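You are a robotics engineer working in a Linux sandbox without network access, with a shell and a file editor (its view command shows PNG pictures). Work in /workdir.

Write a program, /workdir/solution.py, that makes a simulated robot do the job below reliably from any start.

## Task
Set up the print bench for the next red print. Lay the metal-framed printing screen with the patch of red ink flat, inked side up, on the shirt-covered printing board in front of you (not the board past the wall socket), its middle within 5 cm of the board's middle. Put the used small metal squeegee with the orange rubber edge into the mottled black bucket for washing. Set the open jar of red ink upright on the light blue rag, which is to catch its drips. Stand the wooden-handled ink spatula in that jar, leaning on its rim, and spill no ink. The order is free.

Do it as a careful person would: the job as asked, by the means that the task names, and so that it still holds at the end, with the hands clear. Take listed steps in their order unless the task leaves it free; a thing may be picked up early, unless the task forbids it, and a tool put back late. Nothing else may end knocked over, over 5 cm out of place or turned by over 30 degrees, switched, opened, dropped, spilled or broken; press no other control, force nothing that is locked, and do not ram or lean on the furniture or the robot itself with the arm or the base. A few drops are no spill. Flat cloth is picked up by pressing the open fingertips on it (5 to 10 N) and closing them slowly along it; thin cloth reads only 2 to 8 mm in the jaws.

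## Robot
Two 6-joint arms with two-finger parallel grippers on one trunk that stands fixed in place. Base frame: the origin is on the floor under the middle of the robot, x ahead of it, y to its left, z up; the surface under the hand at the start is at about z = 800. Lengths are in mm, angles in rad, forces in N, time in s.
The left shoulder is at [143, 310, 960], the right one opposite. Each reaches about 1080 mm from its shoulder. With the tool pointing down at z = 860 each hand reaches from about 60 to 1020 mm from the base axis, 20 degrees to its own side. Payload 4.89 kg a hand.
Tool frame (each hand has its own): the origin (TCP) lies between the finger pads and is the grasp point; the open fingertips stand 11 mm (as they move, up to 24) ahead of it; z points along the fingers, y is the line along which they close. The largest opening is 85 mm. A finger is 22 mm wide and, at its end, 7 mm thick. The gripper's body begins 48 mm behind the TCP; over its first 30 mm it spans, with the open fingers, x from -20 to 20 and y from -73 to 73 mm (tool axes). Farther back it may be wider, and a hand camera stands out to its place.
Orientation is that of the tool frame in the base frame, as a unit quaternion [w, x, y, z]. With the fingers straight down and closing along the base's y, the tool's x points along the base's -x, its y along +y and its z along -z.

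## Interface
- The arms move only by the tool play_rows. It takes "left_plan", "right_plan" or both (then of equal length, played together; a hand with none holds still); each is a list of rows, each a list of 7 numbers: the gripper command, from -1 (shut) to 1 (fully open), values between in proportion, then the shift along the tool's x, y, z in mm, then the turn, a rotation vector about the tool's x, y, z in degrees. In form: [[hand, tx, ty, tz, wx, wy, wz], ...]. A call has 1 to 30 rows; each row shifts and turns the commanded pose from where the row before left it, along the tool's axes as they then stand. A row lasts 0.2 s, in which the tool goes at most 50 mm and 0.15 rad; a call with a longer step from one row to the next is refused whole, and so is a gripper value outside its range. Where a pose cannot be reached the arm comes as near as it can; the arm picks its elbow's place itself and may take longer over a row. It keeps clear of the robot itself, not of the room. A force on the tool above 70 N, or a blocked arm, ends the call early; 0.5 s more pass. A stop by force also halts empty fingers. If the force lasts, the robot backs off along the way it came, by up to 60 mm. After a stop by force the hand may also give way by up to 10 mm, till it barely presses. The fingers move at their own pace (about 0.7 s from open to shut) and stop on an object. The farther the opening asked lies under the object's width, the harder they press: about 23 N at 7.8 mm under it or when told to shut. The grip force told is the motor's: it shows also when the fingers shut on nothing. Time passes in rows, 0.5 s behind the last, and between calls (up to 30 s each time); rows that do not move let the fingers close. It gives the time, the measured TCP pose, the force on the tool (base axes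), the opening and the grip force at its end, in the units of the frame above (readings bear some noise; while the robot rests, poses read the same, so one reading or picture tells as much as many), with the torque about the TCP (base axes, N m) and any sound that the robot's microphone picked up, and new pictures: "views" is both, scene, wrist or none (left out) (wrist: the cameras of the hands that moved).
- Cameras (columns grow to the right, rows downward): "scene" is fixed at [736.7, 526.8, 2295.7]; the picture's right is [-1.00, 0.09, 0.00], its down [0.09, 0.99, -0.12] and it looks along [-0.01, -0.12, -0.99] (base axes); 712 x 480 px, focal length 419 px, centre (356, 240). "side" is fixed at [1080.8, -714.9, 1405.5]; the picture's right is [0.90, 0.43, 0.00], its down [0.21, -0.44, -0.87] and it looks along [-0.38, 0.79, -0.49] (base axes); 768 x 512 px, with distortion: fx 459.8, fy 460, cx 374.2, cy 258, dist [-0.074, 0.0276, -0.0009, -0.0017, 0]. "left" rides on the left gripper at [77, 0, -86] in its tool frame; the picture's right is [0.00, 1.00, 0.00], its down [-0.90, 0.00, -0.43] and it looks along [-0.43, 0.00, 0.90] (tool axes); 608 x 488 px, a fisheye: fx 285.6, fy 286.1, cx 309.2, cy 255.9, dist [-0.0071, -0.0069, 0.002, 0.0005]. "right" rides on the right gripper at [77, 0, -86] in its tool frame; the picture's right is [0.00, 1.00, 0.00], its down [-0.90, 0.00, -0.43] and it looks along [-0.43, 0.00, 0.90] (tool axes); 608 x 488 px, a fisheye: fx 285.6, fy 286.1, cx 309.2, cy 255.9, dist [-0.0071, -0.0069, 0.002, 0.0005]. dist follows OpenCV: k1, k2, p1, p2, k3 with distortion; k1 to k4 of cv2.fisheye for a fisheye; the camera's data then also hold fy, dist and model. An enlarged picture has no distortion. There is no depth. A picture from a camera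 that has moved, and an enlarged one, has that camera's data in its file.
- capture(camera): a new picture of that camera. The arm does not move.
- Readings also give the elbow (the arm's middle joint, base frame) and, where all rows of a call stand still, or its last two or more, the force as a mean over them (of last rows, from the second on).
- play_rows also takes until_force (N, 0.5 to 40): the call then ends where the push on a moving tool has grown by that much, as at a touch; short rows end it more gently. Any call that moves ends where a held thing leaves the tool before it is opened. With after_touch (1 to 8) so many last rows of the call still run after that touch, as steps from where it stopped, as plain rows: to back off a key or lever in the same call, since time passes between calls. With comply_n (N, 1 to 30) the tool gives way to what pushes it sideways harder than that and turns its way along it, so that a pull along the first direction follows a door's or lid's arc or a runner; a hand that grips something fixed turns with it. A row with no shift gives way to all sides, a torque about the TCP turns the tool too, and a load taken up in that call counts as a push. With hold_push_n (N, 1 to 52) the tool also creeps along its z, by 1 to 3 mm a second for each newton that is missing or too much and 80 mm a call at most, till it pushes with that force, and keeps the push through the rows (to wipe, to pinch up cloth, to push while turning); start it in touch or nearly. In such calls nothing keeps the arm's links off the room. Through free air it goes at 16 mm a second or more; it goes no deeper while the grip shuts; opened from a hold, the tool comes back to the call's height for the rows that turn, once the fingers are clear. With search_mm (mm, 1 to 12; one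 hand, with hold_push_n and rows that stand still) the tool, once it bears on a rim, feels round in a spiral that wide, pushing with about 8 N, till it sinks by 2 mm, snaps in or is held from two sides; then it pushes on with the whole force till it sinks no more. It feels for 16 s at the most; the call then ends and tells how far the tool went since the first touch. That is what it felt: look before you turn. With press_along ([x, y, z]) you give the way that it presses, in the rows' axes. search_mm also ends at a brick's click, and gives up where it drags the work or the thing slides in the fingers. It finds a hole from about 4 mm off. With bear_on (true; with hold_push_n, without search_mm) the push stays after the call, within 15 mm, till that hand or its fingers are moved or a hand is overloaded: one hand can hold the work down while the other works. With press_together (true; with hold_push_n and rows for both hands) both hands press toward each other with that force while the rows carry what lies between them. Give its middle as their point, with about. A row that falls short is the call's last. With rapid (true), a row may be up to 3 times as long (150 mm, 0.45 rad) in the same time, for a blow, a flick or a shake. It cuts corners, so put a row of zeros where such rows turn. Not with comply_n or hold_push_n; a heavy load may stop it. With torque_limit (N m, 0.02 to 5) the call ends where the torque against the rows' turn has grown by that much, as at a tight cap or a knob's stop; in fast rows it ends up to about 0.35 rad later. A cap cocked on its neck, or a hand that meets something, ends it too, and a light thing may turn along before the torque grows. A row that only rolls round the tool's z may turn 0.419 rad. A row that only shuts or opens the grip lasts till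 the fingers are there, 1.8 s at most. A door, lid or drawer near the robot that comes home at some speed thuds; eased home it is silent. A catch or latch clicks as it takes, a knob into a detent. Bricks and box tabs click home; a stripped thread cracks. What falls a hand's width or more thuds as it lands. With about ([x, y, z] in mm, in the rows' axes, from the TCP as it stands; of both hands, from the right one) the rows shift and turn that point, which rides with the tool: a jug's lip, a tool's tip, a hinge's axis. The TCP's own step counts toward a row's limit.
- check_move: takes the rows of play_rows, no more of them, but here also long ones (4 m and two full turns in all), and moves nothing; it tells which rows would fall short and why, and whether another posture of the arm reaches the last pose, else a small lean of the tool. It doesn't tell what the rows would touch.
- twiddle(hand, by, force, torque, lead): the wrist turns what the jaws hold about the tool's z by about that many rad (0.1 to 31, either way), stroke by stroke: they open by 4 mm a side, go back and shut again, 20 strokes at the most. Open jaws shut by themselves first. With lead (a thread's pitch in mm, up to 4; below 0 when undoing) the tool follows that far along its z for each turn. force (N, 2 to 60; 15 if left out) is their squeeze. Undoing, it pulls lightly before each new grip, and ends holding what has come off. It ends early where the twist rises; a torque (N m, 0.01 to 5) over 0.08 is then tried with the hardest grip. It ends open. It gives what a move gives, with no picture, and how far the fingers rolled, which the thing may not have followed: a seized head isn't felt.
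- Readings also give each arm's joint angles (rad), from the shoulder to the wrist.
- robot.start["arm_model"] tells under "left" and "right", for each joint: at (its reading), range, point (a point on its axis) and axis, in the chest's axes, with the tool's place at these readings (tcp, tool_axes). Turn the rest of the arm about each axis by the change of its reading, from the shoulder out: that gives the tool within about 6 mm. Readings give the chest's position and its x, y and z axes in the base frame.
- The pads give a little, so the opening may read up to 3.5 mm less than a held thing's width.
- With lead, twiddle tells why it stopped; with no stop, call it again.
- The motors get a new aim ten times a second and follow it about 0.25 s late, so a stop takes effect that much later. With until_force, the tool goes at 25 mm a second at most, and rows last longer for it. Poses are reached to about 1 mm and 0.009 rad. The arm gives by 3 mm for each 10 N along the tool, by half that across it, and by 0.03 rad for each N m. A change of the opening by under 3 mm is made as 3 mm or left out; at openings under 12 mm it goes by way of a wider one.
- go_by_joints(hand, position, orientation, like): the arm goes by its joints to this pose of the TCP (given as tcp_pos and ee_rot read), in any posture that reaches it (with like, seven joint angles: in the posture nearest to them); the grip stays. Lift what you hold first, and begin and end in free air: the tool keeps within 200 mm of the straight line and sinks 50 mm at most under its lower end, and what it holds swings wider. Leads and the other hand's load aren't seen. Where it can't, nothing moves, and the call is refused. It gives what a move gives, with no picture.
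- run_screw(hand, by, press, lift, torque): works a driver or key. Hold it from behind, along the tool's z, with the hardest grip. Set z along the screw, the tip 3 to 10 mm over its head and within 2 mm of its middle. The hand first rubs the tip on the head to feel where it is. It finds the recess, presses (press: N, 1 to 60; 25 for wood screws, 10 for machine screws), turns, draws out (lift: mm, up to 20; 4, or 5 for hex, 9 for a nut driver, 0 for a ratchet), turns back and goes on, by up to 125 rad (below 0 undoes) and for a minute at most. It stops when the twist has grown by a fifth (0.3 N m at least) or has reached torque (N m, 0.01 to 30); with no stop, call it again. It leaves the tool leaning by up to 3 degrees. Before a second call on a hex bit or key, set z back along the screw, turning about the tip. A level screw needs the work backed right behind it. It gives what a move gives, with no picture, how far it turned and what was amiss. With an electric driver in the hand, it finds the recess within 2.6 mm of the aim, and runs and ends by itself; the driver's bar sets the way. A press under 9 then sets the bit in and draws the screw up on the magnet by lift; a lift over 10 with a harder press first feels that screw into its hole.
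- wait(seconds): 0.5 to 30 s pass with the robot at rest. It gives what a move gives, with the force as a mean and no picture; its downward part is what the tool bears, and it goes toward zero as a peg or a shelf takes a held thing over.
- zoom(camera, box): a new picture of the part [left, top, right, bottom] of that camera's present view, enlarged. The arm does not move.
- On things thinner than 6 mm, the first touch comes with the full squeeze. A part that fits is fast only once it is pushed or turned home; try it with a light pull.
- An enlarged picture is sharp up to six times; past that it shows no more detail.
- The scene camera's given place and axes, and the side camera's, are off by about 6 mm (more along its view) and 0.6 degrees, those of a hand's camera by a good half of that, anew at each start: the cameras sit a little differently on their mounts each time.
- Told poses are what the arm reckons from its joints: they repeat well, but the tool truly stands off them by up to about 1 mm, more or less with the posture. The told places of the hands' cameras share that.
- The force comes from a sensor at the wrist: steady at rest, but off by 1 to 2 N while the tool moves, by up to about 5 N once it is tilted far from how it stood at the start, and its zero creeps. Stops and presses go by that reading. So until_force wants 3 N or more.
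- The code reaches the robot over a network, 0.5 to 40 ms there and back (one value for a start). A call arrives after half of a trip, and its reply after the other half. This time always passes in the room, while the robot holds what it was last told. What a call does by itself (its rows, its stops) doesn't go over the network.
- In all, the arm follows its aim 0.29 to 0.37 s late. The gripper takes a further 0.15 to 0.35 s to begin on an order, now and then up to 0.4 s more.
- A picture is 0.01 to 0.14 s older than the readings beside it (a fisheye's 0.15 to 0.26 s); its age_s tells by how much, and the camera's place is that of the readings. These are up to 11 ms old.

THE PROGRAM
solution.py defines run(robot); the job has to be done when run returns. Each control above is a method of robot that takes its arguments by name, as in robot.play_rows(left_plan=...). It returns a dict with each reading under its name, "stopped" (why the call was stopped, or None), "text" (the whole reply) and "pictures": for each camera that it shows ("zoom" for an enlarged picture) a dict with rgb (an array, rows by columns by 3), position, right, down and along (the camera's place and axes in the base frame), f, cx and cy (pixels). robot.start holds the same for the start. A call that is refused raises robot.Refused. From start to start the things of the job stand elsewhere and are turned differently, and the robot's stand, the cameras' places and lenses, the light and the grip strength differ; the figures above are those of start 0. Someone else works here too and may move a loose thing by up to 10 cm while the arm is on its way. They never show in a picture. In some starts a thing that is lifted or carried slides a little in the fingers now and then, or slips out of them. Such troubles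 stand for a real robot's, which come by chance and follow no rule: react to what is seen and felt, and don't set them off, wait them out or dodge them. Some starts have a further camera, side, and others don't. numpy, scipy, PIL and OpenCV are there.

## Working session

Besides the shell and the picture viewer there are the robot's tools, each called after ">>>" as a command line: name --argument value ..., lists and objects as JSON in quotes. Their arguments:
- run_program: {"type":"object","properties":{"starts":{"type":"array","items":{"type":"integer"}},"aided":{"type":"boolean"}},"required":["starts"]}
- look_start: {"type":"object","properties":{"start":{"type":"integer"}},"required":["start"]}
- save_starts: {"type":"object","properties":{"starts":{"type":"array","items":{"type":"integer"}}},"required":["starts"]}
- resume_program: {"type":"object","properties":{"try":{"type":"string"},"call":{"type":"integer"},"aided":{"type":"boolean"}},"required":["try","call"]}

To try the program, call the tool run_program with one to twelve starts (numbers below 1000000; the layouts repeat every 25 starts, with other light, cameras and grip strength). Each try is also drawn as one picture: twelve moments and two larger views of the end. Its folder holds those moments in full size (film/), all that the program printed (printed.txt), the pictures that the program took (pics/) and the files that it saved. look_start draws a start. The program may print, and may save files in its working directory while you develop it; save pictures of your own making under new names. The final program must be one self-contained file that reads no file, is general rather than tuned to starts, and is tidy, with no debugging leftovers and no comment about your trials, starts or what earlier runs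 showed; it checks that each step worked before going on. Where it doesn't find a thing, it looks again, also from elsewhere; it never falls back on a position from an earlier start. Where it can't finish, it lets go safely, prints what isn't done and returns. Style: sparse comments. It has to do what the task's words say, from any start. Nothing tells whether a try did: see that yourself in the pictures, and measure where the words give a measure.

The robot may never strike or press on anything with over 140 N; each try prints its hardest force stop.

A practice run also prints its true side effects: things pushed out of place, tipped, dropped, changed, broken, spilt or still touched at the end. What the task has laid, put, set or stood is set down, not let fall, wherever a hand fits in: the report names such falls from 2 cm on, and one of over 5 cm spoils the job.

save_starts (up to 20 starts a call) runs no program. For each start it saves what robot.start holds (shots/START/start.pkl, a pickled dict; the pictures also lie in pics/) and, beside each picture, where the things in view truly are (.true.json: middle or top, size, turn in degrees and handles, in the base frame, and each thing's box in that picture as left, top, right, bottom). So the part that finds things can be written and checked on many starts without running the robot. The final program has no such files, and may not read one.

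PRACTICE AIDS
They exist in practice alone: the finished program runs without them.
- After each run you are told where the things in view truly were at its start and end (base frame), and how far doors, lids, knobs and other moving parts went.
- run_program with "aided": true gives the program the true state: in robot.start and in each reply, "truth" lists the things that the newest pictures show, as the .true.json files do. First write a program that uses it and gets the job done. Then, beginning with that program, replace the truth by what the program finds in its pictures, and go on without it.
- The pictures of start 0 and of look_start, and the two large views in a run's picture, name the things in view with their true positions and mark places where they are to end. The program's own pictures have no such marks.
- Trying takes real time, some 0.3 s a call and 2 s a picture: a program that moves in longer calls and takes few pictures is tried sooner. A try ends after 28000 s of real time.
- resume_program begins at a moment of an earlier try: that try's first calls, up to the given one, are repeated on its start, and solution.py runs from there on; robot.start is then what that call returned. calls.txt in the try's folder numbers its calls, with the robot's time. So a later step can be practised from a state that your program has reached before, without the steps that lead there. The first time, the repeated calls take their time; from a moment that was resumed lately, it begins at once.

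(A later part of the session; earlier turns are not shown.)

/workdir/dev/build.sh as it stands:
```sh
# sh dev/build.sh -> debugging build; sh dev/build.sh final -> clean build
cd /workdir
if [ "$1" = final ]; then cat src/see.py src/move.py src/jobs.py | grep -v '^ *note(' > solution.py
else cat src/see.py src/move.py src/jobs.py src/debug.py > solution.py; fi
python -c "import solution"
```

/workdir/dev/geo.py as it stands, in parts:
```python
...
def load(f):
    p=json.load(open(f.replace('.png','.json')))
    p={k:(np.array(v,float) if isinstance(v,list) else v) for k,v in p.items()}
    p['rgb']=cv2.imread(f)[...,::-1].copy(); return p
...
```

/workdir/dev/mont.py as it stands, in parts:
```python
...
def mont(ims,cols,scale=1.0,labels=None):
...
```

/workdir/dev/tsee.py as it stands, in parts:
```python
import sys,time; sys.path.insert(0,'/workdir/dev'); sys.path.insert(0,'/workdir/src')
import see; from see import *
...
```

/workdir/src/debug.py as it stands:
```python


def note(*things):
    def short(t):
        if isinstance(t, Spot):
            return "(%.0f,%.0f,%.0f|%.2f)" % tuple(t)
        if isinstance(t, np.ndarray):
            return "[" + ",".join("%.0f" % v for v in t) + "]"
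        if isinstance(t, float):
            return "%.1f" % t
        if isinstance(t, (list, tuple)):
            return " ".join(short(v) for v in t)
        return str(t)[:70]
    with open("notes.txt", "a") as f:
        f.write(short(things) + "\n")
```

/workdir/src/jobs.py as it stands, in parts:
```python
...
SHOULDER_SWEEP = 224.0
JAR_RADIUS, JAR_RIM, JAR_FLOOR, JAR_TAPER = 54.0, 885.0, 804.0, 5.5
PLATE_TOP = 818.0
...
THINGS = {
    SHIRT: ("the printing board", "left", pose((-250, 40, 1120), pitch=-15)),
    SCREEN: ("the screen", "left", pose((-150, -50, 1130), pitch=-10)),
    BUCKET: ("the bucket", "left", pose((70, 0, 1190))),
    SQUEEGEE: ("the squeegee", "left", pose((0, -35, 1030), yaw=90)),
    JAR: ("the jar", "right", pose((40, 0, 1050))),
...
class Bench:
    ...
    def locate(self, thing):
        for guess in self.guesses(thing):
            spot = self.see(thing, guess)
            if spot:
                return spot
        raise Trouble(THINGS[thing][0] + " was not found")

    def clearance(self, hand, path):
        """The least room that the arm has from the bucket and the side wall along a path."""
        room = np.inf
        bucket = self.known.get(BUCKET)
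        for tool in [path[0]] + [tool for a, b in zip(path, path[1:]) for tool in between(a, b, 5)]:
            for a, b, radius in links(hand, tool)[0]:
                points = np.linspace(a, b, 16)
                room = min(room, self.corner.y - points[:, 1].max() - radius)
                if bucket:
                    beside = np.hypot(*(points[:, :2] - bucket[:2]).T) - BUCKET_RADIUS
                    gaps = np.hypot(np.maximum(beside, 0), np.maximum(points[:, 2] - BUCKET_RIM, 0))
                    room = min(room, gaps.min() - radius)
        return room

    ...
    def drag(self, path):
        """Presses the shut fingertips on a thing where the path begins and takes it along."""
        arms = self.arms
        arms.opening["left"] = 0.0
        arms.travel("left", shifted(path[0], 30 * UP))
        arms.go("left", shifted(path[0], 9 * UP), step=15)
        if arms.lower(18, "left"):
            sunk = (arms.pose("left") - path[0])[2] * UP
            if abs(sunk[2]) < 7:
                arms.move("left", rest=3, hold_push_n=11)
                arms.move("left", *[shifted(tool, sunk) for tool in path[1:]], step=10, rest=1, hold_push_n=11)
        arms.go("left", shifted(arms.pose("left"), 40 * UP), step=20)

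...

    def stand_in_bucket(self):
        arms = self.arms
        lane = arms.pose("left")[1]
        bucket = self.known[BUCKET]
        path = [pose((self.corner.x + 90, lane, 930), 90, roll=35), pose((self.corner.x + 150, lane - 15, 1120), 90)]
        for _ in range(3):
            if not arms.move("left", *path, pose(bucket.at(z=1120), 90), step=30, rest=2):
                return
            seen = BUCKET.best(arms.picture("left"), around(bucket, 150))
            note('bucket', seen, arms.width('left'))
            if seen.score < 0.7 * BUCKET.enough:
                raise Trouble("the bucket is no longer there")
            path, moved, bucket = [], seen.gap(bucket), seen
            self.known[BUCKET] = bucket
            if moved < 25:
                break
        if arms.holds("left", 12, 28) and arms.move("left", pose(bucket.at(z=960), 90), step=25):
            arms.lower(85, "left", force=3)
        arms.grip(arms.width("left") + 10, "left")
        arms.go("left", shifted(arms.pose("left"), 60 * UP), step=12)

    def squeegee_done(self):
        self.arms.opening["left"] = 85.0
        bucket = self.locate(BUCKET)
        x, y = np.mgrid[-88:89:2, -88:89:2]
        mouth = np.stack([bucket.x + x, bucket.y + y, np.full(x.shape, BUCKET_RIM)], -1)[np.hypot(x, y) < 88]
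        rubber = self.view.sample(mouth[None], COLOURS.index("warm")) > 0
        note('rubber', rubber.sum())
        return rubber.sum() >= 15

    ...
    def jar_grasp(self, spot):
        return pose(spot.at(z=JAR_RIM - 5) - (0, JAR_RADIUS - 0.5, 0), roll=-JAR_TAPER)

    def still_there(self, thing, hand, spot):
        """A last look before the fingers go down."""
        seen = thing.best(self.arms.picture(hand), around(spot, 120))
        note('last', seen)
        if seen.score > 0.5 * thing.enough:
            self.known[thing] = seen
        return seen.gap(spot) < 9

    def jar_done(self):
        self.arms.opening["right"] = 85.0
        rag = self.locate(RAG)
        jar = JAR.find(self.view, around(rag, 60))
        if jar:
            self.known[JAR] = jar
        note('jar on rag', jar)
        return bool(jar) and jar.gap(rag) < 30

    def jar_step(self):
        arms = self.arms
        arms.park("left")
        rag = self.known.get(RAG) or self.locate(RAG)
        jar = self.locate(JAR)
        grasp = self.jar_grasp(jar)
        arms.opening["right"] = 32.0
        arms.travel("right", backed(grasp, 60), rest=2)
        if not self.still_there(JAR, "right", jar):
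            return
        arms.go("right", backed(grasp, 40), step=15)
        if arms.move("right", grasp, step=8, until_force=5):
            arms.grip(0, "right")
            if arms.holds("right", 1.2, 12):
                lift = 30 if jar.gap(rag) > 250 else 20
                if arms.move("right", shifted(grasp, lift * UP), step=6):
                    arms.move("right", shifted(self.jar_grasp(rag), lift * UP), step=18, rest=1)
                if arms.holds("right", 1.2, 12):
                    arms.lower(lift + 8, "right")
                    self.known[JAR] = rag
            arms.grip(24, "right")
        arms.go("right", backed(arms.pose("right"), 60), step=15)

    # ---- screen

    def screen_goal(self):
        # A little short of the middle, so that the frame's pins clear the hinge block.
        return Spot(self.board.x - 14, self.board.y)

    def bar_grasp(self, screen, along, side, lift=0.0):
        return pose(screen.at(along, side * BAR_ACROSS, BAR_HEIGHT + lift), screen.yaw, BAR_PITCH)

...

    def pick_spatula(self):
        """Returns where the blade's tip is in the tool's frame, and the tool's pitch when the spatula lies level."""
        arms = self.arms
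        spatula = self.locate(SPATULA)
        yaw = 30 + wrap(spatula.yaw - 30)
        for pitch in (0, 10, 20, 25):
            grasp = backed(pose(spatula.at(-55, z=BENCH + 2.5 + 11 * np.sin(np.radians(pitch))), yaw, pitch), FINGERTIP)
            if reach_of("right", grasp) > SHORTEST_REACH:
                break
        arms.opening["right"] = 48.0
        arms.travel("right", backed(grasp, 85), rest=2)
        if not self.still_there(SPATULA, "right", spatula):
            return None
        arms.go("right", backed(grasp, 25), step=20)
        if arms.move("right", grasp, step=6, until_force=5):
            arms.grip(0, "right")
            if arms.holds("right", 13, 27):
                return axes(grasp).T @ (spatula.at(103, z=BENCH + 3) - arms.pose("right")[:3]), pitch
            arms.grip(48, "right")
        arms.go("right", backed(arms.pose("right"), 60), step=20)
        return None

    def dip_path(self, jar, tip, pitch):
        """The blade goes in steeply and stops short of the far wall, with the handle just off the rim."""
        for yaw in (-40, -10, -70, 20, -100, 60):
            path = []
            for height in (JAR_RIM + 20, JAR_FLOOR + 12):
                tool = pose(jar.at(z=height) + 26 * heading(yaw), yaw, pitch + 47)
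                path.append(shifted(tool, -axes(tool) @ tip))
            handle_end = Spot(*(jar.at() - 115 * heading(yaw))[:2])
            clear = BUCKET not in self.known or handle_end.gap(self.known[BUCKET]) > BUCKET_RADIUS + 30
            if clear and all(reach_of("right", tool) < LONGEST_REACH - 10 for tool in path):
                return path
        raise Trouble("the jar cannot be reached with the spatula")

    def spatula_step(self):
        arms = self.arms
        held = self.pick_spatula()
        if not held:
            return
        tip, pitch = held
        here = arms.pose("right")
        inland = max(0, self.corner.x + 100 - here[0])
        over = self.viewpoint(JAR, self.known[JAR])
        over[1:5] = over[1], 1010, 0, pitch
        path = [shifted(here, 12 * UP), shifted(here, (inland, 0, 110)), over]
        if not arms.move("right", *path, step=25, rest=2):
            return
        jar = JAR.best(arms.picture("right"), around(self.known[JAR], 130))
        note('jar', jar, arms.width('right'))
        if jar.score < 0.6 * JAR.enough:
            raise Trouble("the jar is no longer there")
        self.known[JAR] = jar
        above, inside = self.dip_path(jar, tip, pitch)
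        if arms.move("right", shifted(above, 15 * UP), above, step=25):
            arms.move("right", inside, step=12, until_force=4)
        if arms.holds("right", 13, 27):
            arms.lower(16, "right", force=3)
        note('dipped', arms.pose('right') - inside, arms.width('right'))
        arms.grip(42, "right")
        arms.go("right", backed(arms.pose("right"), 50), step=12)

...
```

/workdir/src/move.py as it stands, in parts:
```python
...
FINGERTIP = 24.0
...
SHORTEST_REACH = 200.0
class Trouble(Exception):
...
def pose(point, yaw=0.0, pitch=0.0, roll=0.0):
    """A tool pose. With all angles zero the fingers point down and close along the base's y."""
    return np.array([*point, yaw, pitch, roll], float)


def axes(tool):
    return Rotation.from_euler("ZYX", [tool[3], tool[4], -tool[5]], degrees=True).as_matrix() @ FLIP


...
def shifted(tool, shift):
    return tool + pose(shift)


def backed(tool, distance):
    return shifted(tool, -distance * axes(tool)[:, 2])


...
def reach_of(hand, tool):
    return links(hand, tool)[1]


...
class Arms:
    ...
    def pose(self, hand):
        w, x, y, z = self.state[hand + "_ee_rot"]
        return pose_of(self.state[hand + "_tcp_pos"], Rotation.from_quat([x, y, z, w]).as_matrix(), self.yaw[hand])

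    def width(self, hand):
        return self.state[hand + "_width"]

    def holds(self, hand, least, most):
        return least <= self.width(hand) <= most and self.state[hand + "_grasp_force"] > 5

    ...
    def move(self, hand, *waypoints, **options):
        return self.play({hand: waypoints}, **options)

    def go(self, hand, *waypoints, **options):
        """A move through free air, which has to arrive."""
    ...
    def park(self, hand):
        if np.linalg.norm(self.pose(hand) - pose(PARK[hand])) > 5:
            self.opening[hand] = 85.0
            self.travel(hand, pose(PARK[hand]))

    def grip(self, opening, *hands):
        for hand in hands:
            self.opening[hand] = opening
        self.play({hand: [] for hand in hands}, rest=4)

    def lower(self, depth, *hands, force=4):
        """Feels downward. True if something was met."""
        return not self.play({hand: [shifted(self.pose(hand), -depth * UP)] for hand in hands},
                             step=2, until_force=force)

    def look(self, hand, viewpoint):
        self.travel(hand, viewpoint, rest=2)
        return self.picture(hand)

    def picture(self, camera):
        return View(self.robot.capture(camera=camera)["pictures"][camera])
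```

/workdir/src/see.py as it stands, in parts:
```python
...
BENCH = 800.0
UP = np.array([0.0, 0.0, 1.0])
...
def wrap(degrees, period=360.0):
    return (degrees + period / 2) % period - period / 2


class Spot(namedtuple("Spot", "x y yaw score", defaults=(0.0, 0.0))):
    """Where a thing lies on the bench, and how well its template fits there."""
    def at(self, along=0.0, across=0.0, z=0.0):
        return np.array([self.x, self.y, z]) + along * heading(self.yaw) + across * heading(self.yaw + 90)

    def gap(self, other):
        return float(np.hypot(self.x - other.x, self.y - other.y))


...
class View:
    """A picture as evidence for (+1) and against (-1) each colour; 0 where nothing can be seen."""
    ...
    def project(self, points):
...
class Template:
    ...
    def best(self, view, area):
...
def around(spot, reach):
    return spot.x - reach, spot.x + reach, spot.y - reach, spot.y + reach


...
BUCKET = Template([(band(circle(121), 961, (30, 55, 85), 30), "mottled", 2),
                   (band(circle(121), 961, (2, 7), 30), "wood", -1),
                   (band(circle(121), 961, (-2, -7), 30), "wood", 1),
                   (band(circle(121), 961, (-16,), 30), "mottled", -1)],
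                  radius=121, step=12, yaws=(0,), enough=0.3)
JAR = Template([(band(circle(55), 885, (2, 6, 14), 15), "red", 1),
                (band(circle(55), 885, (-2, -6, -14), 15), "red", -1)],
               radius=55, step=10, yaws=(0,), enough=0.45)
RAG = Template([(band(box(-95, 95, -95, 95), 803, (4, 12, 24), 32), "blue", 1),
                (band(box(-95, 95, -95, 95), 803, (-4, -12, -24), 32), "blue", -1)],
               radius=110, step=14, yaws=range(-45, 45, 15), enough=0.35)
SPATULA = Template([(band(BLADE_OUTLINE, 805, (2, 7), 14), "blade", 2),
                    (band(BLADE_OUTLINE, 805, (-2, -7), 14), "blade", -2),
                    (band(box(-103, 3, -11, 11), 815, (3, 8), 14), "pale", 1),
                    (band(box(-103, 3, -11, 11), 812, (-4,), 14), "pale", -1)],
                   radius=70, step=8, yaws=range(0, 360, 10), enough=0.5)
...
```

```bash
cd /workdir && python - <<'E'
import sys; sys.path.insert(0,'/workdir/dev'); from sub import *
sub('jobs','''    def clearance(''','''    def hover(self, thing, hand, above):
        """Finds a thing and waits at the pose above(spot), where a last look has to show it unmoved."""
        spot = self.locate(thing)
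        for _ in range(4):
            seen = thing.best(self.arms.look(hand, above(spot)), around(spot, 130))
            note('last', seen)
            found = seen.score > 0.6 * thing.enough
            if found and seen.gap(spot) < 12 and abs(wrap(seen.yaw - spot.yaw)) < 8:
                return spot
            if found:
                spot = self.known[thing] = seen
            if not found or seen.gap(spot) > 25:
                spot = self.locate(thing)
        raise Trouble(THINGS[thing][0] + " is not seen steadily")

    def clearance(''')
sub('jobs','''            if found:
                spot = self.known[thing] = seen
            if not found or seen.gap(spot) > 25:
                spot = self.locate(thing)
''','''            if found:
                self.known[thing] = seen
            spot = seen if found and seen.gap(spot) < 25 else self.locate(thing)
''')
sub('jobs','''        arms.go("left", shifted(arms.pose("left"), 40 * UP), step=20)''','''        arms.move("left", shifted(arms.pose("left"), 45 * UP), step=20)''')
cut('jobs','    def stand_in_bucket','    def squeegee_done','''    def stand_in_bucket(self):
        """The squeegee is turned on end and kept low, but with the fingertips higher than it would stand."""
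        arms = self.arms
        bucket = self.known[BUCKET]
        lane = arms.pose("left")[1]
        near = max(bucket.y + 215, lane - 40)
        path = [pose((self.corner.x + 70, lane, 932), 90, roll=37), pose((self.corner.x + 145, lane - 40, 968), 90),
                pose((self.corner.x + 145, min(near, bucket.y + 215), 968), 90)]
        path += [shifted(path[-1], (0, -15, 120))]
        for _ in range(3):
            if not arms.move("left", *path, pose(bucket.at(z=1105), 90), step=36, rest=2):
                return
            seen = BUCKET.best(arms.picture("left"), around(bucket, 130))
            note('bucket', seen, arms.width('left'))
            if seen.score < 0.7 * BUCKET.enough:
                raise Trouble("the bucket is no longer there")
            path, moved, bucket = [], seen.gap(bucket), seen
            self.known[BUCKET] = bucket
            if moved < 25:
                break
        if arms.holds("left", 12, 28) and arms.move("left", pose(bucket.at(z=945), 90), step=32):
            arms.lower(70, "left", force=3)
        arms.grip(arms.width("left") + 10, "left")
        arms.move("left", shifted(arms.pose("left"), 60 * UP), step=12)

''')
sub('jobs','''        near = max(bucket.y + 215, lane - 40)
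''','')
sub('jobs','''        path = [pose((self.corner.x + 70, lane, 932), 90, roll=37), pose((self.corner.x + 145, lane - 40, 968), 90),
                pose((self.corner.x + 145, min(near, bucket.y + 215), 968), 90)]
        path += [shifted(path[-1], (0, -15, 120))]
''','''        inland, beside = self.corner.x + 145, min(bucket.y + 215, self.corner.y - 85)
        path = [pose((self.corner.x + 70, lane, 932), 90, roll=37), pose((inland, max(lane - 40, beside), 968), 90),
                pose((inland, beside, 968), 90), pose((inland, beside - 15, 1090), 90)]
''')
cut('jobs','    def still_there','    def jar_done','')
cut('jobs','    def jar_step','    # ---- screen','''    def jar_step(self):
        """The jar is pinched by its wall, and lifted by more than it could slide in the fingers."""
        arms = self.arms
        arms.park("left")
        rag = self.known[RAG]
        arms.opening["right"] = 32.0
        grasp = self.jar_grasp(self.hover(JAR, "right", lambda jar: backed(self.jar_grasp(jar), 60)))
        arms.go("right", backed(grasp, 40), step=15)
        if arms.move("right", grasp, step=8, until_force=5):
            arms.grip(0, "right")
            if arms.holds("right", 1.2, 12):
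                if arms.move("right", shifted(grasp, JAR_LIFT * UP), step=9):
                    arms.move("right", shifted(self.jar_grasp(rag), JAR_LIFT * UP), step=20)
                self.known[JAR] = Spot(*(arms.pose("right")[:2] + (0, JAR_RADIUS)))
                if arms.holds("right", 1.2, 12):
                    arms.lower(JAR_LIFT + 8, "right")
            arms.grip(24, "right")
        arms.move("right", backed(arms.pose("right"), 60), step=15)

''')
sub('jobs','JAR_FLOOR, JAR_TAPER = 54.0, 885.0, 804.0, 5.5','JAR_FLOOR, JAR_TAPER, JAR_LIFT = 54.0, 885.0, 804.0, 5.5, 45.0')
cut('jobs','    def pick_spatula','    def dip_path','''    def spatula_grasp(self, spatula):
        for pitch in (0, 10, 20, 25):
            tips = spatula.at(-55, z=BENCH + 2.5 + 11 * np.sin(np.radians(pitch)))
            grasp = backed(pose(tips, 30 + wrap(spatula.yaw - 30), pitch), FINGERTIP)
            if reach_of("right", grasp) > SHORTEST_REACH:
                break
        return grasp

    def pick_spatula(self):
        """Returns where the blade's tip is in the tool's frame, and the tool's pitch when the spatula lies level."""
        arms = self.arms
        arms.opening["right"] = 48.0
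        spatula = self.hover(SPATULA, "right", lambda spatula: backed(self.spatula_grasp(spatula), 85))
        grasp = self.spatula_grasp(spatula)
        arms.go("right", backed(grasp, 25), step=20)
        if arms.move("right", grasp, step=6, until_force=5):
            arms.grip(0, "right")
            if arms.holds("right", 13, 27):
                return axes(grasp).T @ (spatula.at(103, z=BENCH + 3) - arms.pose("right")[:3]), grasp[4]
            arms.grip(48, "right")
        arms.move("right", backed(arms.pose("right"), 60), step=20)
        return None

''')
sub('jobs','over[1:5] = over[1], 1010, 0, pitch','over[2:5] = 975, 0, pitch')
sub('jobs','''        arms.go("right", backed(arms.pose("right"), 50), step=12)''','''        arms.move("right", backed(arms.pose("right"), 50), step=12)''')
E
sh dev/build.sh; cat > dev/rep.py <<'E'
import sys,glob,re
for d in sorted(glob.glob(f'/workdir/runs/{sys.argv[1]}_start*')):
    L=open(d+'/notes.txt').read().splitlines()
    odd=[l[:130] for l in L if re.match('MISS|TROUBLE|short',l) or 'left the' in l or (l.startswith('STOP') and 'changed by' not in l)]
    print(d.split('_')[-1],'drags',sum(l.startswith('drag') for l in L),'looks',sum(l.startswith(('SEE','MISS','last')) for l in L), [l for l in L if l.startswith(('dipped','leaning','rubber'))][-3:])
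    for l in odd[:10]: print('    ',l)
E
```

```text
(no output)
```

>>> run_program --starts '[52,54,55,56,58,59,60,61,62,63]'

```text
start 52: the program ran to its end; ended at 219 s after 102 calls; force stops 0; side effects: none; picture: runs/022_start52/film.png
truly, at the start (base frame, mm): inking screen middle [931.0, 730.0, 827.0], turned -90.0 degrees; left platen top [928.0, 90.0, 812.0], turned -90.0 degrees; small squeegee middle [533.0, 733.0, 810.0], turned 171.0 degrees; small bucket middle [444.0, 443.0, 880.0], turned -67.0 degrees; red ink jar middle [506.0, -24.0, 843.0], turned -26.0 degrees; wiping rag middle [450.0, 161.0, 802.0], its own corners [[345.0, 248.0, 800.0], [360.0, 57.0, 800.0], [551.0, 76.0, 800.0], [535.0, 265.0, 800.0]], 96% lying open; ink spatula middle [363.0, -150.0, 808.0], turned 0.0 degrees; red jar top [506.0, -24.0, 804.0], turned -26.0 degrees
truly, at the end (base frame, mm): inking screen middle [917.0, 90.0, 829.0], turned -90.0 degrees; left platen top [928.0, 90.0, 812.0], turned -90.0 degrees; small squeegee middle [442.0, 446.0, 859.0], turned -17.0 degrees; small bucket middle [444.0, 443.0, 880.0], turned -67.0 degrees; red ink jar middle [452.0, 165.0, 843.0], turned -25.0 degrees; wiping rag middle [450.0, 161.0, 801.0], its own corners [[344.0, 250.0, 800.0], [359.0, 56.0, 800.0], [552.0, 75.0, 800.0], [537.0, 268.0, 800.0]], 98% lying open; ink spatula middle [429.0, 185.0, 878.0], turned -40.0 degrees; red jar top [452.0, 165.0, 805.0], turned -25.0 degrees
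The bench is set up.

start 54: the program ran to its end; ended at 214 s after 103 calls; force stops 0; side effects: none; picture: runs/022_start54/film.png
truly, at the start (base frame, mm): inking screen middle [981.0, 730.0, 827.0], turned -90.0 degrees; left platen top [978.0, 90.0, 812.0], turned -90.0 degrees; small squeegee middle [480.0, 756.0, 810.0], turned -72.0 degrees; small bucket middle [449.0, 444.0, 880.0], turned 170.0 degrees; red ink jar middle [463.0, -31.0, 843.0], turned -153.0 degrees; wiping rag middle [500.0, 161.0, 802.0], its own corners [[395.0, 248.0, 800.0], [410.0, 57.0, 800.0], [601.0, 76.0, 800.0], [585.0, 265.0, 800.0]], 96% lying open; ink spatula middle [413.0, -150.0, 808.0], turned 0.0 degrees; red jar top [463.0, -31.0, 804.0], turned -153.0 degrees
truly, at the end (base frame, mm): inking screen middle [965.0, 90.0, 829.0], turned -90.0 degrees; left platen top [978.0, 90.0, 812.0], turned -90.0 degrees; small squeegee middle [446.0, 438.0, 859.0], turned -46.0 degrees; small bucket middle [449.0, 444.0, 880.0], turned 170.0 degrees; red ink jar middle [498.0, 162.0, 843.0], turned -152.0 degrees; wiping rag middle [500.0, 161.0, 801.0], its own corners [[394.0, 250.0, 800.0], [409.0, 56.0, 800.0], [602.0, 75.0, 800.0], [587.0, 268.0, 800.0]], 99% lying open; ink spatula middle [477.0, 184.0, 878.0], turned -46.0 degrees; red jar top [498.0, 162.0, 805.0], turned -152.0 degrees
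The bench is set up.

start 55: the program ran to its end; ended at 222 s after 110 calls; force stops 0; side effects: none; picture: runs/022_start55/film.png
truly, at the start (base frame, mm): inking screen middle [981.0, 680.0, 827.0], turned -90.0 degrees; left platen top [978.0, 40.0, 812.0], turned -90.0 degrees; small squeegee middle [529.0, 837.0, 810.0], turned 142.0 degrees; small bucket middle [487.0, 451.0, 880.0], turned 67.0 degrees; red ink jar middle [434.0, -78.0, 843.0], turned -178.0 degrees; wiping rag middle [500.0, 111.0, 802.0], its own corners [[395.0, 198.0, 800.0], [410.0, 7.0, 800.0], [601.0, 26.0, 800.0], [585.0, 215.0, 800.0]], 96% lying open; ink spatula middle [413.0, -200.0, 808.0], turned 0.0 degrees; red jar top [434.0, -78.0, 804.0], turned -178.0 degrees
truly, at the end (base frame, mm): inking screen middle [966.0, 39.0, 829.0], turned -90.0 degrees; left platen top [978.0, 40.0, 812.0], turned -90.0 degrees; small squeegee middle [487.0, 458.0, 859.0], turned 20.0 degrees; small bucket middle [487.0, 451.0, 880.0], turned 67.0 degrees; red ink jar middle [502.0, 111.0, 843.0], turned -177.0 degrees; wiping rag middle [500.0, 112.0, 801.0], its own corners [[394.0, 201.0, 800.0], [409.0, 6.0, 800.0], [602.0, 26.0, 800.0], [587.0, 218.0, 800.0]], 99% lying open; ink spatula middle [479.0, 132.0, 878.0], turned -42.0 degrees; red jar top [502.0, 111.0, 805.0], turned -177.0 degrees
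The bench is set up.

start 56: the program ran to its end; ended at 218 s after 102 calls; force stops 0; side effects: none; picture: runs/022_start56/film.png
truly, at the start (base frame, mm): inking screen middle [931.0, 730.0, 827.0], turned -90.0 degrees; left platen top [928.0, 90.0, 812.0], turned -90.0 degrees; small squeegee middle [375.0, 779.0, 810.0], turned 24.0 degrees; small bucket middle [435.0, 456.0, 880.0], turned -90.0 degrees; red ink jar middle [436.0, -13.0, 843.0], turned -98.0 degrees; wiping rag middle [450.0, 161.0, 802.0], its own corners [[345.0, 248.0, 800.0], [360.0, 57.0, 800.0], [551.0, 76.0, 800.0], [535.0, 265.0, 800.0]], 96% lying open; ink spatula middle [363.0, -150.0, 808.0], turned 0.0 degrees; red jar top [436.0, -13.0, 804.0], turned -98.0 degrees
truly, at the end (base frame, mm): inking screen middle [918.0, 88.0, 829.0], turned -90.0 degrees; left platen top [928.0, 90.0, 812.0], turned -90.0 degrees; small squeegee middle [435.0, 451.0, 859.0], turned 3.0 degrees; small bucket middle [435.0, 456.0, 880.0], turned -90.0 degrees; red ink jar middle [455.0, 159.0, 843.0], turned -105.0 degrees; wiping rag middle [450.0, 162.0, 801.0], its own corners [[344.0, 251.0, 800.0], [359.0, 56.0, 800.0], [552.0, 75.0, 800.0], [537.0, 268.0, 800.0]], 99% lying open; ink spatula middle [431.0, 180.0, 879.0], turned -40.0 degrees; red jar top [455.0, 159.0, 805.0], turned -105.0 degrees
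The bench is set up.

start 58: the program ran to its end; ended at 316 s after 159 calls; force stops 0; side effects: none; picture: runs/022_start58/film.png
truly, at the start (base frame, mm): inking screen middle [981.0, 780.0, 827.0], turned -90.0 degrees; left platen top [978.0, 140.0, 812.0], turned -90.0 degrees; small squeegee middle [481.0, 806.0, 810.0], turned -180.0 degrees; small bucket middle [482.0, 493.0, 880.0], turned 145.0 degrees; red ink jar middle [552.0, 25.0, 843.0], turned -158.0 degrees; wiping rag middle [500.0, 211.0, 802.0], its own corners [[395.0, 298.0, 800.0], [410.0, 107.0, 800.0], [601.0, 126.0, 800.0], [585.0, 315.0, 800.0]], 96% lying open; ink spatula middle [413.0, -100.0, 808.0], turned 0.0 degrees; red jar top [552.0, 25.0, 804.0], turned -158.0 degrees
truly, at the end (base frame, mm): inking screen middle [965.0, 132.0, 829.0], turned -90.0 degrees; left platen top [978.0, 140.0, 812.0], turned -90.0 degrees; small squeegee middle [485.0, 501.0, 859.0], turned 2.0 degrees; small bucket middle [482.0, 493.0, 880.0], turned 145.0 degrees; red ink jar middle [502.0, 212.0, 843.0], turned -165.0 degrees; wiping rag middle [500.0, 211.0, 801.0], its own corners [[394.0, 300.0, 800.0], [409.0, 106.0, 800.0], [602.0, 125.0, 800.0], [587.0, 318.0, 800.0]], 98% lying open; ink spatula middle [505.0, -112.0, 815.0], turned -9.0 degrees; red jar top [502.0, 212.0, 805.0], turned -165.0 degrees
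Trouble: the right hand did not get where it was sent
Trouble: the right hand did not get where it was sent
Trouble: the right hand did not get where it was sent
Trouble: the right hand did not get where it was sent
Trouble: the right hand did not get where it was sent
Not done: the spatula is not in the jar

start 59: the program ran to its end; ended at 219 s after 103 calls; force stops 0; side effects: none; picture: runs/022_start59/film.png
truly, at the start (base frame, mm): inking screen middle [981.0, 730.0, 827.0], turned -90.0 degrees; left platen top [978.0, 90.0, 812.0], turned -90.0 degrees; small squeegee middle [582.0, 765.0, 810.0], turned 74.0 degrees; small bucket middle [484.0, 465.0, 880.0], turned -139.0 degrees; red ink jar middle [578.0, -22.0, 843.0], turned -177.0 degrees; wiping rag middle [500.0, 161.0, 802.0], its own corners [[395.0, 248.0, 800.0], [410.0, 57.0, 800.0], [601.0, 76.0, 800.0], [585.0, 265.0, 800.0]], 96% lying open; ink spatula middle [413.0, -150.0, 808.0], turned 0.0 degrees; red jar top [578.0, -22.0, 804.0], turned -177.0 degrees
truly, at the end (base frame, mm): inking screen middle [966.0, 87.0, 829.0], turned -90.0 degrees; left platen top [978.0, 90.0, 812.0], turned -90.0 degrees; small squeegee middle [487.0, 454.0, 859.0], turned 20.0 degrees; small bucket middle [484.0, 465.0, 880.0], turned -139.0 degrees; red ink jar middle [493.0, 160.0, 843.0], turned -172.0 degrees; wiping rag middle [500.0, 161.0, 801.0], its own corners [[394.0, 250.0, 800.0], [409.0, 56.0, 800.0], [602.0, 75.0, 800.0], [587.0, 268.0, 800.0]], 99% lying open; ink spatula middle [467.0, 178.0, 878.0], turned -37.0 degrees; red jar top [493.0, 160.0, 805.0], turned -172.0 degrees
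The bench is set up.

start 60: the program ran to its end; ended at 513 s after 258 calls; force stops 0; side effects: none; picture: runs/022_start60/film.png
truly, at the start (base frame, mm): inking screen middle [981.0, 730.0, 827.0], turned -90.0 degrees; left platen top [978.0, 90.0, 812.0], turned -90.0 degrees; small squeegee middle [526.0, 857.0, 810.0], turned 12.0 degrees; small bucket middle [483.0, 455.0, 880.0], turned -134.0 degrees; red ink jar middle [446.0, -248.0, 843.0], turned 94.0 degrees; wiping rag middle [500.0, 161.0, 802.0], its own corners [[395.0, 248.0, 800.0], [410.0, 57.0, 800.0], [601.0, 76.0, 800.0], [585.0, 265.0, 800.0]], 96% lying open; ink spatula middle [413.0, -150.0, 808.0], turned 0.0 degrees; red jar top [446.0, -248.0, 804.0], turned 94.0 degrees
truly, at the end (base frame, mm): inking screen middle [970.0, 88.0, 829.0], turned -90.0 degrees; left platen top [978.0, 90.0, 812.0], turned -90.0 degrees; small squeegee middle [496.0, 811.0, 855.0], turned -11.0 degrees; small bucket middle [483.0, 455.0, 880.0], turned -134.0 degrees; red ink jar middle [496.0, 161.0, 843.0], turned 99.0 degrees; wiping rag middle [500.0, 161.0, 801.0], its own corners [[394.0, 251.0, 800.0], [409.0, 56.0, 800.0], [602.0, 75.0, 800.0], [587.0, 268.0, 800.0]], 98% lying open; ink spatula middle [473.0, 181.0, 878.0], turned -41.0 degrees; red jar top [496.0, 161.0, 805.0], turned 99.0 degrees
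Trouble: the squeegee was not found
Trouble: the squeegee was not found
Trouble: the squeegee was not found
Trouble: the squeegee was not found
Not done: the squeegee is not in the bucket

start 61: the program ran to its end; ended at 213 s after 102 calls; force stops 0; side effects: none; picture: runs/022_start61/film.png
truly, at the start (base frame, mm): inking screen middle [981.0, 680.0, 827.0], turned -90.0 degrees; left platen top [978.0, 40.0, 812.0], turned -90.0 degrees; small squeegee middle [562.0, 798.0, 810.0], turned 67.0 degrees; small bucket middle [495.0, 427.0, 880.0], turned 16.0 degrees; red ink jar middle [537.0, -100.0, 843.0], turned 5.0 degrees; wiping rag middle [500.0, 111.0, 802.0], its own corners [[395.0, 198.0, 800.0], [410.0, 7.0, 800.0], [601.0, 26.0, 800.0], [585.0, 215.0, 800.0]], 96% lying open; ink spatula middle [413.0, -200.0, 808.0], turned 0.0 degrees; red jar top [537.0, -100.0, 804.0], turned 5.0 degrees
truly, at the end (base frame, mm): inking screen middle [968.0, 33.0, 829.0], turned -90.0 degrees; left platen top [978.0, 40.0, 812.0], turned -90.0 degrees; small squeegee middle [498.0, 423.0, 859.0], turned -86.0 degrees; small bucket middle [495.0, 427.0, 880.0], turned 16.0 degrees; red ink jar middle [501.0, 109.0, 843.0], turned 5.0 degrees; wiping rag middle [500.0, 112.0, 801.0], its own corners [[394.0, 201.0, 800.0], [409.0, 6.0, 800.0], [602.0, 25.0, 800.0], [587.0, 218.0, 800.0]], 98% lying open; ink spatula middle [477.0, 129.0, 878.0], turned -40.0 degrees; red jar top [501.0, 109.0, 805.0], turned 5.0 degrees
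The bench is set up.

start 62: the program ran to its end; ended at 233 s after 110 calls; force stops 0; side effects: none; picture: runs/022_start62/film.png
truly, at the start (base frame, mm): inking screen middle [989.0, 802.0, 827.0], turned -90.0 degrees; left platen top [978.0, 140.0, 812.0], turned -90.0 degrees; small squeegee middle [551.0, 970.0, 810.0], turned 30.0 degrees; small bucket middle [485.0, 508.0, 880.0], turned 57.0 degrees; red ink jar middle [415.0, 29.0, 843.0], turned 173.0 degrees; wiping rag middle [500.0, 211.0, 802.0], its own corners [[395.0, 298.0, 800.0], [410.0, 107.0, 800.0], [601.0, 126.0, 800.0], [585.0, 315.0, 800.0]], 96% lying open; ink spatula middle [413.0, -100.0, 808.0], turned 0.0 degrees; red jar top [415.0, 29.0, 804.0], turned 173.0 degrees
truly, at the end (base frame, mm): inking screen middle [966.0, 145.0, 829.0], turned -90.0 degrees; left platen top [978.0, 140.0, 812.0], turned -90.0 degrees; small squeegee middle [482.0, 501.0, 859.0], turned -51.0 degrees; small bucket middle [485.0, 508.0, 880.0], turned 57.0 degrees; red ink jar middle [498.0, 208.0, 843.0], turned 173.0 degrees; wiping rag middle [500.0, 211.0, 801.0], its own corners [[393.0, 301.0, 800.0], [409.0, 106.0, 800.0], [602.0, 125.0, 800.0], [587.0, 318.0, 800.0]], 99% lying open; ink spatula middle [477.0, 231.0, 878.0], turned -46.0 degrees; red jar top [498.0, 208.0, 805.0], turned 173.0 degrees
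The bench is set up.

start 63: the program ran to its end; ended at 484 s after 231 calls; force stops 0; side effects: none; picture: runs/022_start63/film.png
truly, at the start (base frame, mm): inking screen middle [931.0, 780.0, 827.0], turned -90.0 degrees; left platen top [928.0, 140.0, 812.0], turned -90.0 degrees; small squeegee middle [367.0, 774.0, 810.0], turned 56.0 degrees; small bucket middle [475.0, 478.0, 880.0], turned -179.0 degrees; red ink jar middle [385.0, 19.0, 843.0], turned 104.0 degrees; wiping rag middle [450.0, 211.0, 802.0], its own corners [[345.0, 298.0, 800.0], [360.0, 107.0, 800.0], [551.0, 126.0, 800.0], [535.0, 315.0, 800.0]], 96% lying open; ink spatula middle [363.0, -100.0, 808.0], turned 0.0 degrees; red jar top [385.0, 19.0, 804.0], turned 104.0 degrees
truly, at the end (base frame, mm): inking screen middle [921.0, 140.0, 829.0], turned -90.0 degrees; left platen top [928.0, 140.0, 812.0], turned -90.0 degrees; small squeegee middle [452.0, 715.0, 855.0], turned -14.0 degrees; small bucket middle [475.0, 478.0, 880.0], turned -179.0 degrees; red ink jar middle [453.0, 214.0, 843.0], turned 95.0 degrees; wiping rag middle [450.0, 211.0, 801.0], its own corners [[344.0, 300.0, 800.0], [360.0, 106.0, 800.0], [552.0, 125.0, 800.0], [537.0, 318.0, 800.0]], 98% lying open; ink spatula middle [431.0, 236.0, 878.0], turned -41.0 degrees; red jar top [453.0, 214.0, 805.0], turned 95.0 degrees
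Trouble: the squeegee was not found
Trouble: the squeegee was not found
Trouble: the squeegee was not found
Trouble: the squeegee was not found
Not done: the squeegee is not in the bucket
```

```bash
cd /workdir && python dev/rep.py 022 | cut -c1-150 | grep -v 'MISS squeegee (... ' | head -50; echo; tail -42 runs/022_start58/notes.txt | head -24 | cut -c1-150
```

```text
start52 drags 2 looks 17 ['leaning (452,163,-136|0.11)', 'dipped [1,-1,-8,-0,0,-0] 22.0', 'leaning (452,170,-36|1.00)']
start54 drags 2 looks 17 ['leaning (499,165,-123|0.29)', 'dipped [1,-0,-11,-0,0,0] 22.0', 'leaning (495,160,-48|1.00)']
     short right [887,105,876,-0,-30,0] [888,107,880,-0,-30,0] None
start55 drags 3 looks 18 ['leaning (505,112,-114|0.29)', 'dipped [0,-1,-13,0,-0,0] 21.8', 'leaning (501,110,-42|1.00)']
start56 drags 2 looks 17 ['leaning (461,162,-131|0.29)', 'dipped [1,-0,-14,-0,0,-0] 22.0', 'leaning (457,161,-36|1.00)']
start58 drags 4 looks 32 ['leaning (495,216,-142|0.13)', 'leaning (495,216,-139|0.15)', 'leaning (495,216,-141|0.14)']
     short right [860,145,880,0,-30,-0] [864,143,880,0,-30,0] None
     STOP right [466,-60,942,0,-0,0] 0.0 right hand): the held thing left the tool; the commanded pose is now t
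     MISS spatula (412,-99,0|0.87) (344,-114,-101|0.32)
     MISS spatula (344,-114,-101|0.32) (207,-249,89|0.50)
     MISS spatula (601,265,77|0.35) (682,327,-91|0.54)
     short right [600,273,1000,-92,0,-0] [682,380,912,-92,0,0] None
     short right [600,275,997,-92,0,-0] [682,380,912,-92,0,0] None
     TROUBLE the right hand did not get where it was sent
     short right [599,274,999,-92,0,-0] [681,380,912,-92,0,0] None
     short right [600,275,997,-92,0,-0] [681,380,912,-92,0,0] None
start59 drags 2 looks 17 ['leaning (484,162,-139|0.15)', 'dipped [0,-0,-10,-0,-0,0] 22.0', 'leaning (486,159,-36|1.00)']
     short right [888,97,877,0,-30,0] [890,99,880,0,-30,0] None
start60 drags 2 looks 64 ['leaning (490,164,-134|0.11)', 'dipped [0,-0,-5,-0,-0,0] 22.1', 'leaning (493,159,-42|1.00)']
     STOP left [496,744,967,90,0,-0] 0.0 (left hand): the held thing left the tool; the commanded pose is now t
     MISS squeegee (374,908,-1|0.73) (276,1075,107|0.32)
     MISS squeegee (734,860,-84|0.49) (805,915,-179|0.47)
     MISS squeegee (805,915,-179|0.47) (808,913,-179|0.48)
     MISS squeegee (994,940,-180|0.44) (973,937,-180|0.48)
     MISS squeegee (973,937,-180|0.48) (840,937,-179|0.50)
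     short left [710,139,1194,-0,0,0] [711,138,1190,0,0,0] None
     MISS squeegee (1006,927,-180|0.44) (873,937,-180|0.46)
     MISS squeegee (873,937,-180|0.46) (806,914,-180|0.48)
     MISS squeegee (1015,929,166|0.47) (976,938,-180|0.50)
start61 drags 2 looks 17 ['leaning (498,111,-134|0.16)', 'dipped [0,-1,-15,0,0,0] 21.8', 'leaning (500,112,-36|1.00)']
     STOP left [989,248,870,0,-30,-0] 0.0 right [918,-176,870,1,-30,2] 30.3 (left hand): the held thing left the tool; the commanded po
start62 drags 3 looks 18 ['leaning (498,204,-136|0.16)', 'dipped [1,-1,-14,0,-0,-0] 22.0', 'leaning (497,207,-42|1.00)']
start63 drags 2 looks 51 ['leaning (464,219,-125|0.29)', 'dipped [1,-1,-9,-0,-0,0] 22.0', 'leaning (458,217,-42|1.00)']
     STOP left [449,685,1016,90,0,0] 0.0 (left hand): the held thing left the tool; the commanded pose is now t
     MISS squeegee (330,957,2|0.74) (435,1095,-91|0.32)
     MISS squeegee (685,911,-83|0.49) (759,970,176|0.46)
     MISS squeegee (759,970,176|0.46) (758,965,180|0.47)
     MISS squeegee (752,955,-178|0.45) (757,965,-180|0.47)
     MISS squeegee (955,987,-179|0.43) (968,984,165|0.48)
     MISS squeegee (960,991,178|0.48) (969,985,165|0.52)
     MISS squeegee (758,957,-179|0.47) (758,966,-180|0.47)
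     TROUBLE the squeegee was not found
     MISS squeegee (330,957,2|0.74) (433,1095,-90|0.34)

bars [1052,344,848,-0,-30,-0] 30.1 [862,-77,860,-0,-31,-0] 30.1
SEE screen (961,127,-0|0.75)
SEE jar (502,212,0|0.85)
leaning (496,216,-136|0.09)
SEE spatula (412,-99,0|0.87)
last (423,-99,0|0.83)
STOP right [466,-60,942,0,-0,0] 0.0 right hand): the held thing left the tool; the commanded pose is now t
SEE jar (501,212,0|0.85)
leaning (496,215,-142|0.12)
MISS spatula (412,-99,0|0.87) (344,-114,-101|0.32)
MISS spatula (344,-114,-101|0.32) (207,-249,89|0.50)
MISS spatula (601,265,77|0.35) (682,327,-91|0.54)
SEE spatula (680,325,-92|0.51)
short right [600,273,1000,-92,0,-0] [682,380,912,-92,0,0] None
short right [600,275,997,-92,0,-0] [682,380,912,-92,0,0] None
TROUBLE the right hand did not get where it was sent
SEE jar (502,212,0|0.85)
leaning (497,215,-135|0.08)
SEE spatula (680,325,-92|0.51)
short right [599,274,999,-92,0,-0] [681,380,912,-92,0,0] None
short right [600,275,997,-92,0,-0] [681,380,912,-92,0,0] None
TROUBLE the right hand did not get where it was sent
SEE jar (501,212,0|0.85)
leaning (495,217,-136|0.11)
```

View /workdir/runs/022_start58/film.png

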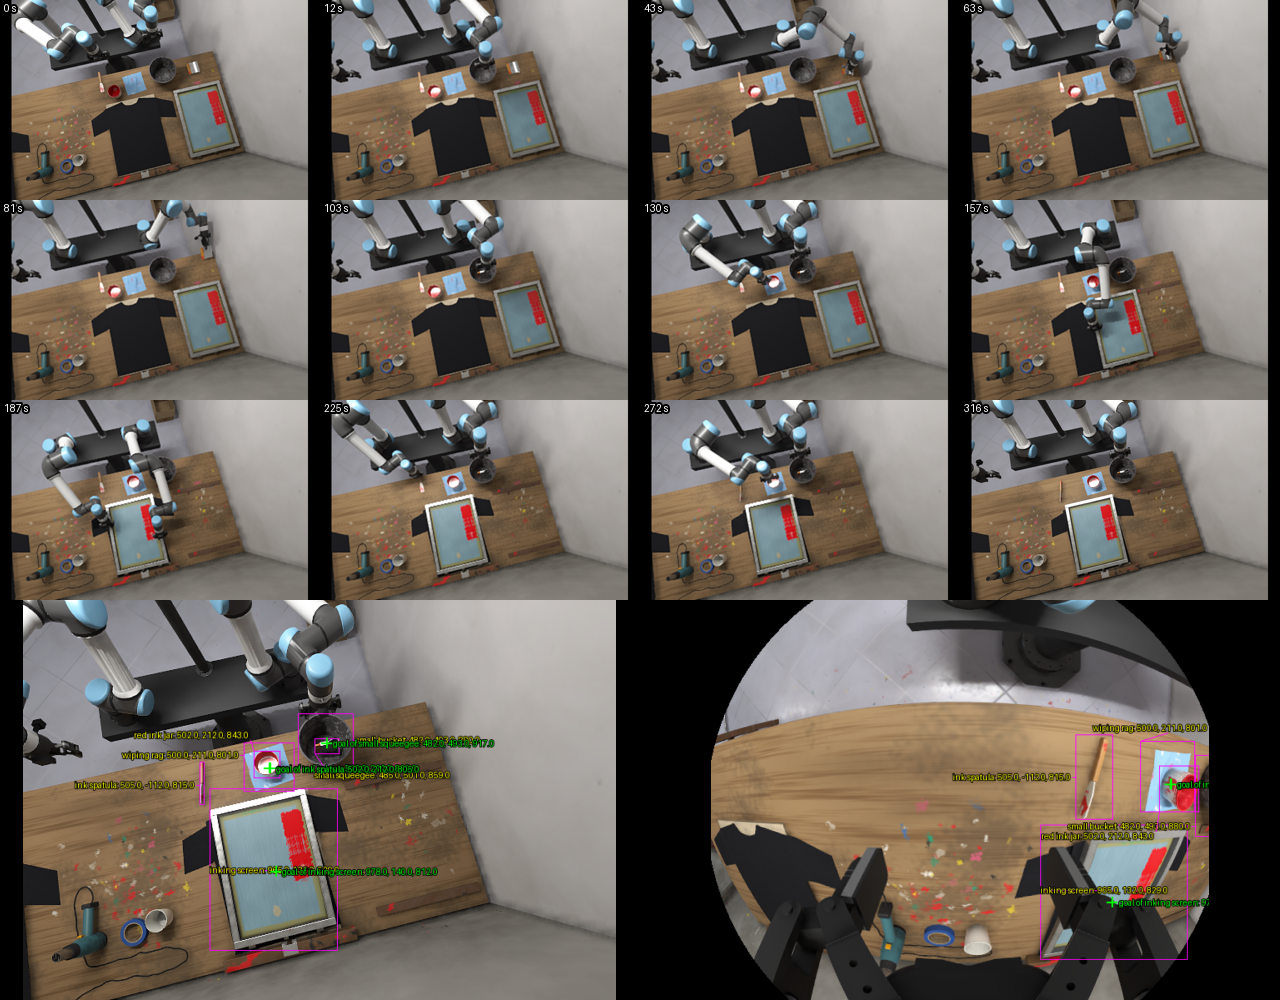

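```bash
cd /workdir && ls runs/022_start58/pics | grep png | tail -22 | tr '\n' ' '; echo; ls runs/022_start60/pics | grep png | sed -n 5,20p | tr '\n' ' '; echo;  ls runs/022_start63/pics | grep png | sed -n 5,20p | tr '\n' ' '; python - <<'E'
import sys,glob; sys.path.insert(0,'dev'); sys.path.insert(0,'src')
from see import *; from geo import load; from mont import mont
ims=[];lab=[]
for run,cam,P,n in (('022_start58','right',(505,-112,815),0),('022_start60','left',(496,811,860),0),('022_start63','left',(452,715,860),0)):
    fs=sorted(glob.glob(f'runs/{run}/pics/*_{cam}.png'))
    fs=fs[-15:] if cam=='right' else fs[6:30]
    L=[]
    for f in fs:
        p=load(f); d=np.hypot(*(np.array(p['position'])-P)[:2]); L.append((d,f,p))
    L.sort(key=lambda t:t[0]); last=-99; k=0
    for d,f,p in L:
        if d-last<25 or k>=5: continue
        last=d;k+=1
        u,v=[int(a[0]) for a in View(p).project(np.array([P]))]
        im=cv2.copyMakeBorder(np.ascontiguousarray(p['rgb'][...,::-1]),130,130,130,130,0)[max(v,0):max(v,0)+260,max(u,0):max(u,0)+260]
        ims.append(im); lab.append(f[-14:-4][:4].strip('/_')+' d%d z%d'%(d,p['position'][2]))
    while k<5: ims.append(np.zeros((260,260,3),np.uint8)); lab.append(''); k+=1
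cv2.imwrite('/tmp/a.png',mont(ims,5,1.1,lab))
E
```

```text
090_right.png 094_left.png 110_left.png 128_left.png 132_right.png 134_right.png 136_right.png 143_right.png 145_right.png 147_right.png 150_scene.png 152_right.png 154_right.png 160_right.png 162_right.png 168_right.png 170_right.png 175_right.png 178_right.png 183_right.png 185_right.png 191_right.png 
003_scene.png 005_left.png 008_left.png 010_left.png 020_left.png 030_left.png 040_left.png 042_left.png 045_scene.png 047_left.png 050_left.png 052_left.png 055_left.png 057_left.png 059_left.png 062_left.png 
003_scene.png 005_left.png 008_left.png 010_left.png 021_left.png 031_left.png 041_left.png 043_left.png 046_scene.png 048_left.png 051_left.png 053_left.png 056_left.png 058_left.png 060_left.png 063_left.png 
```

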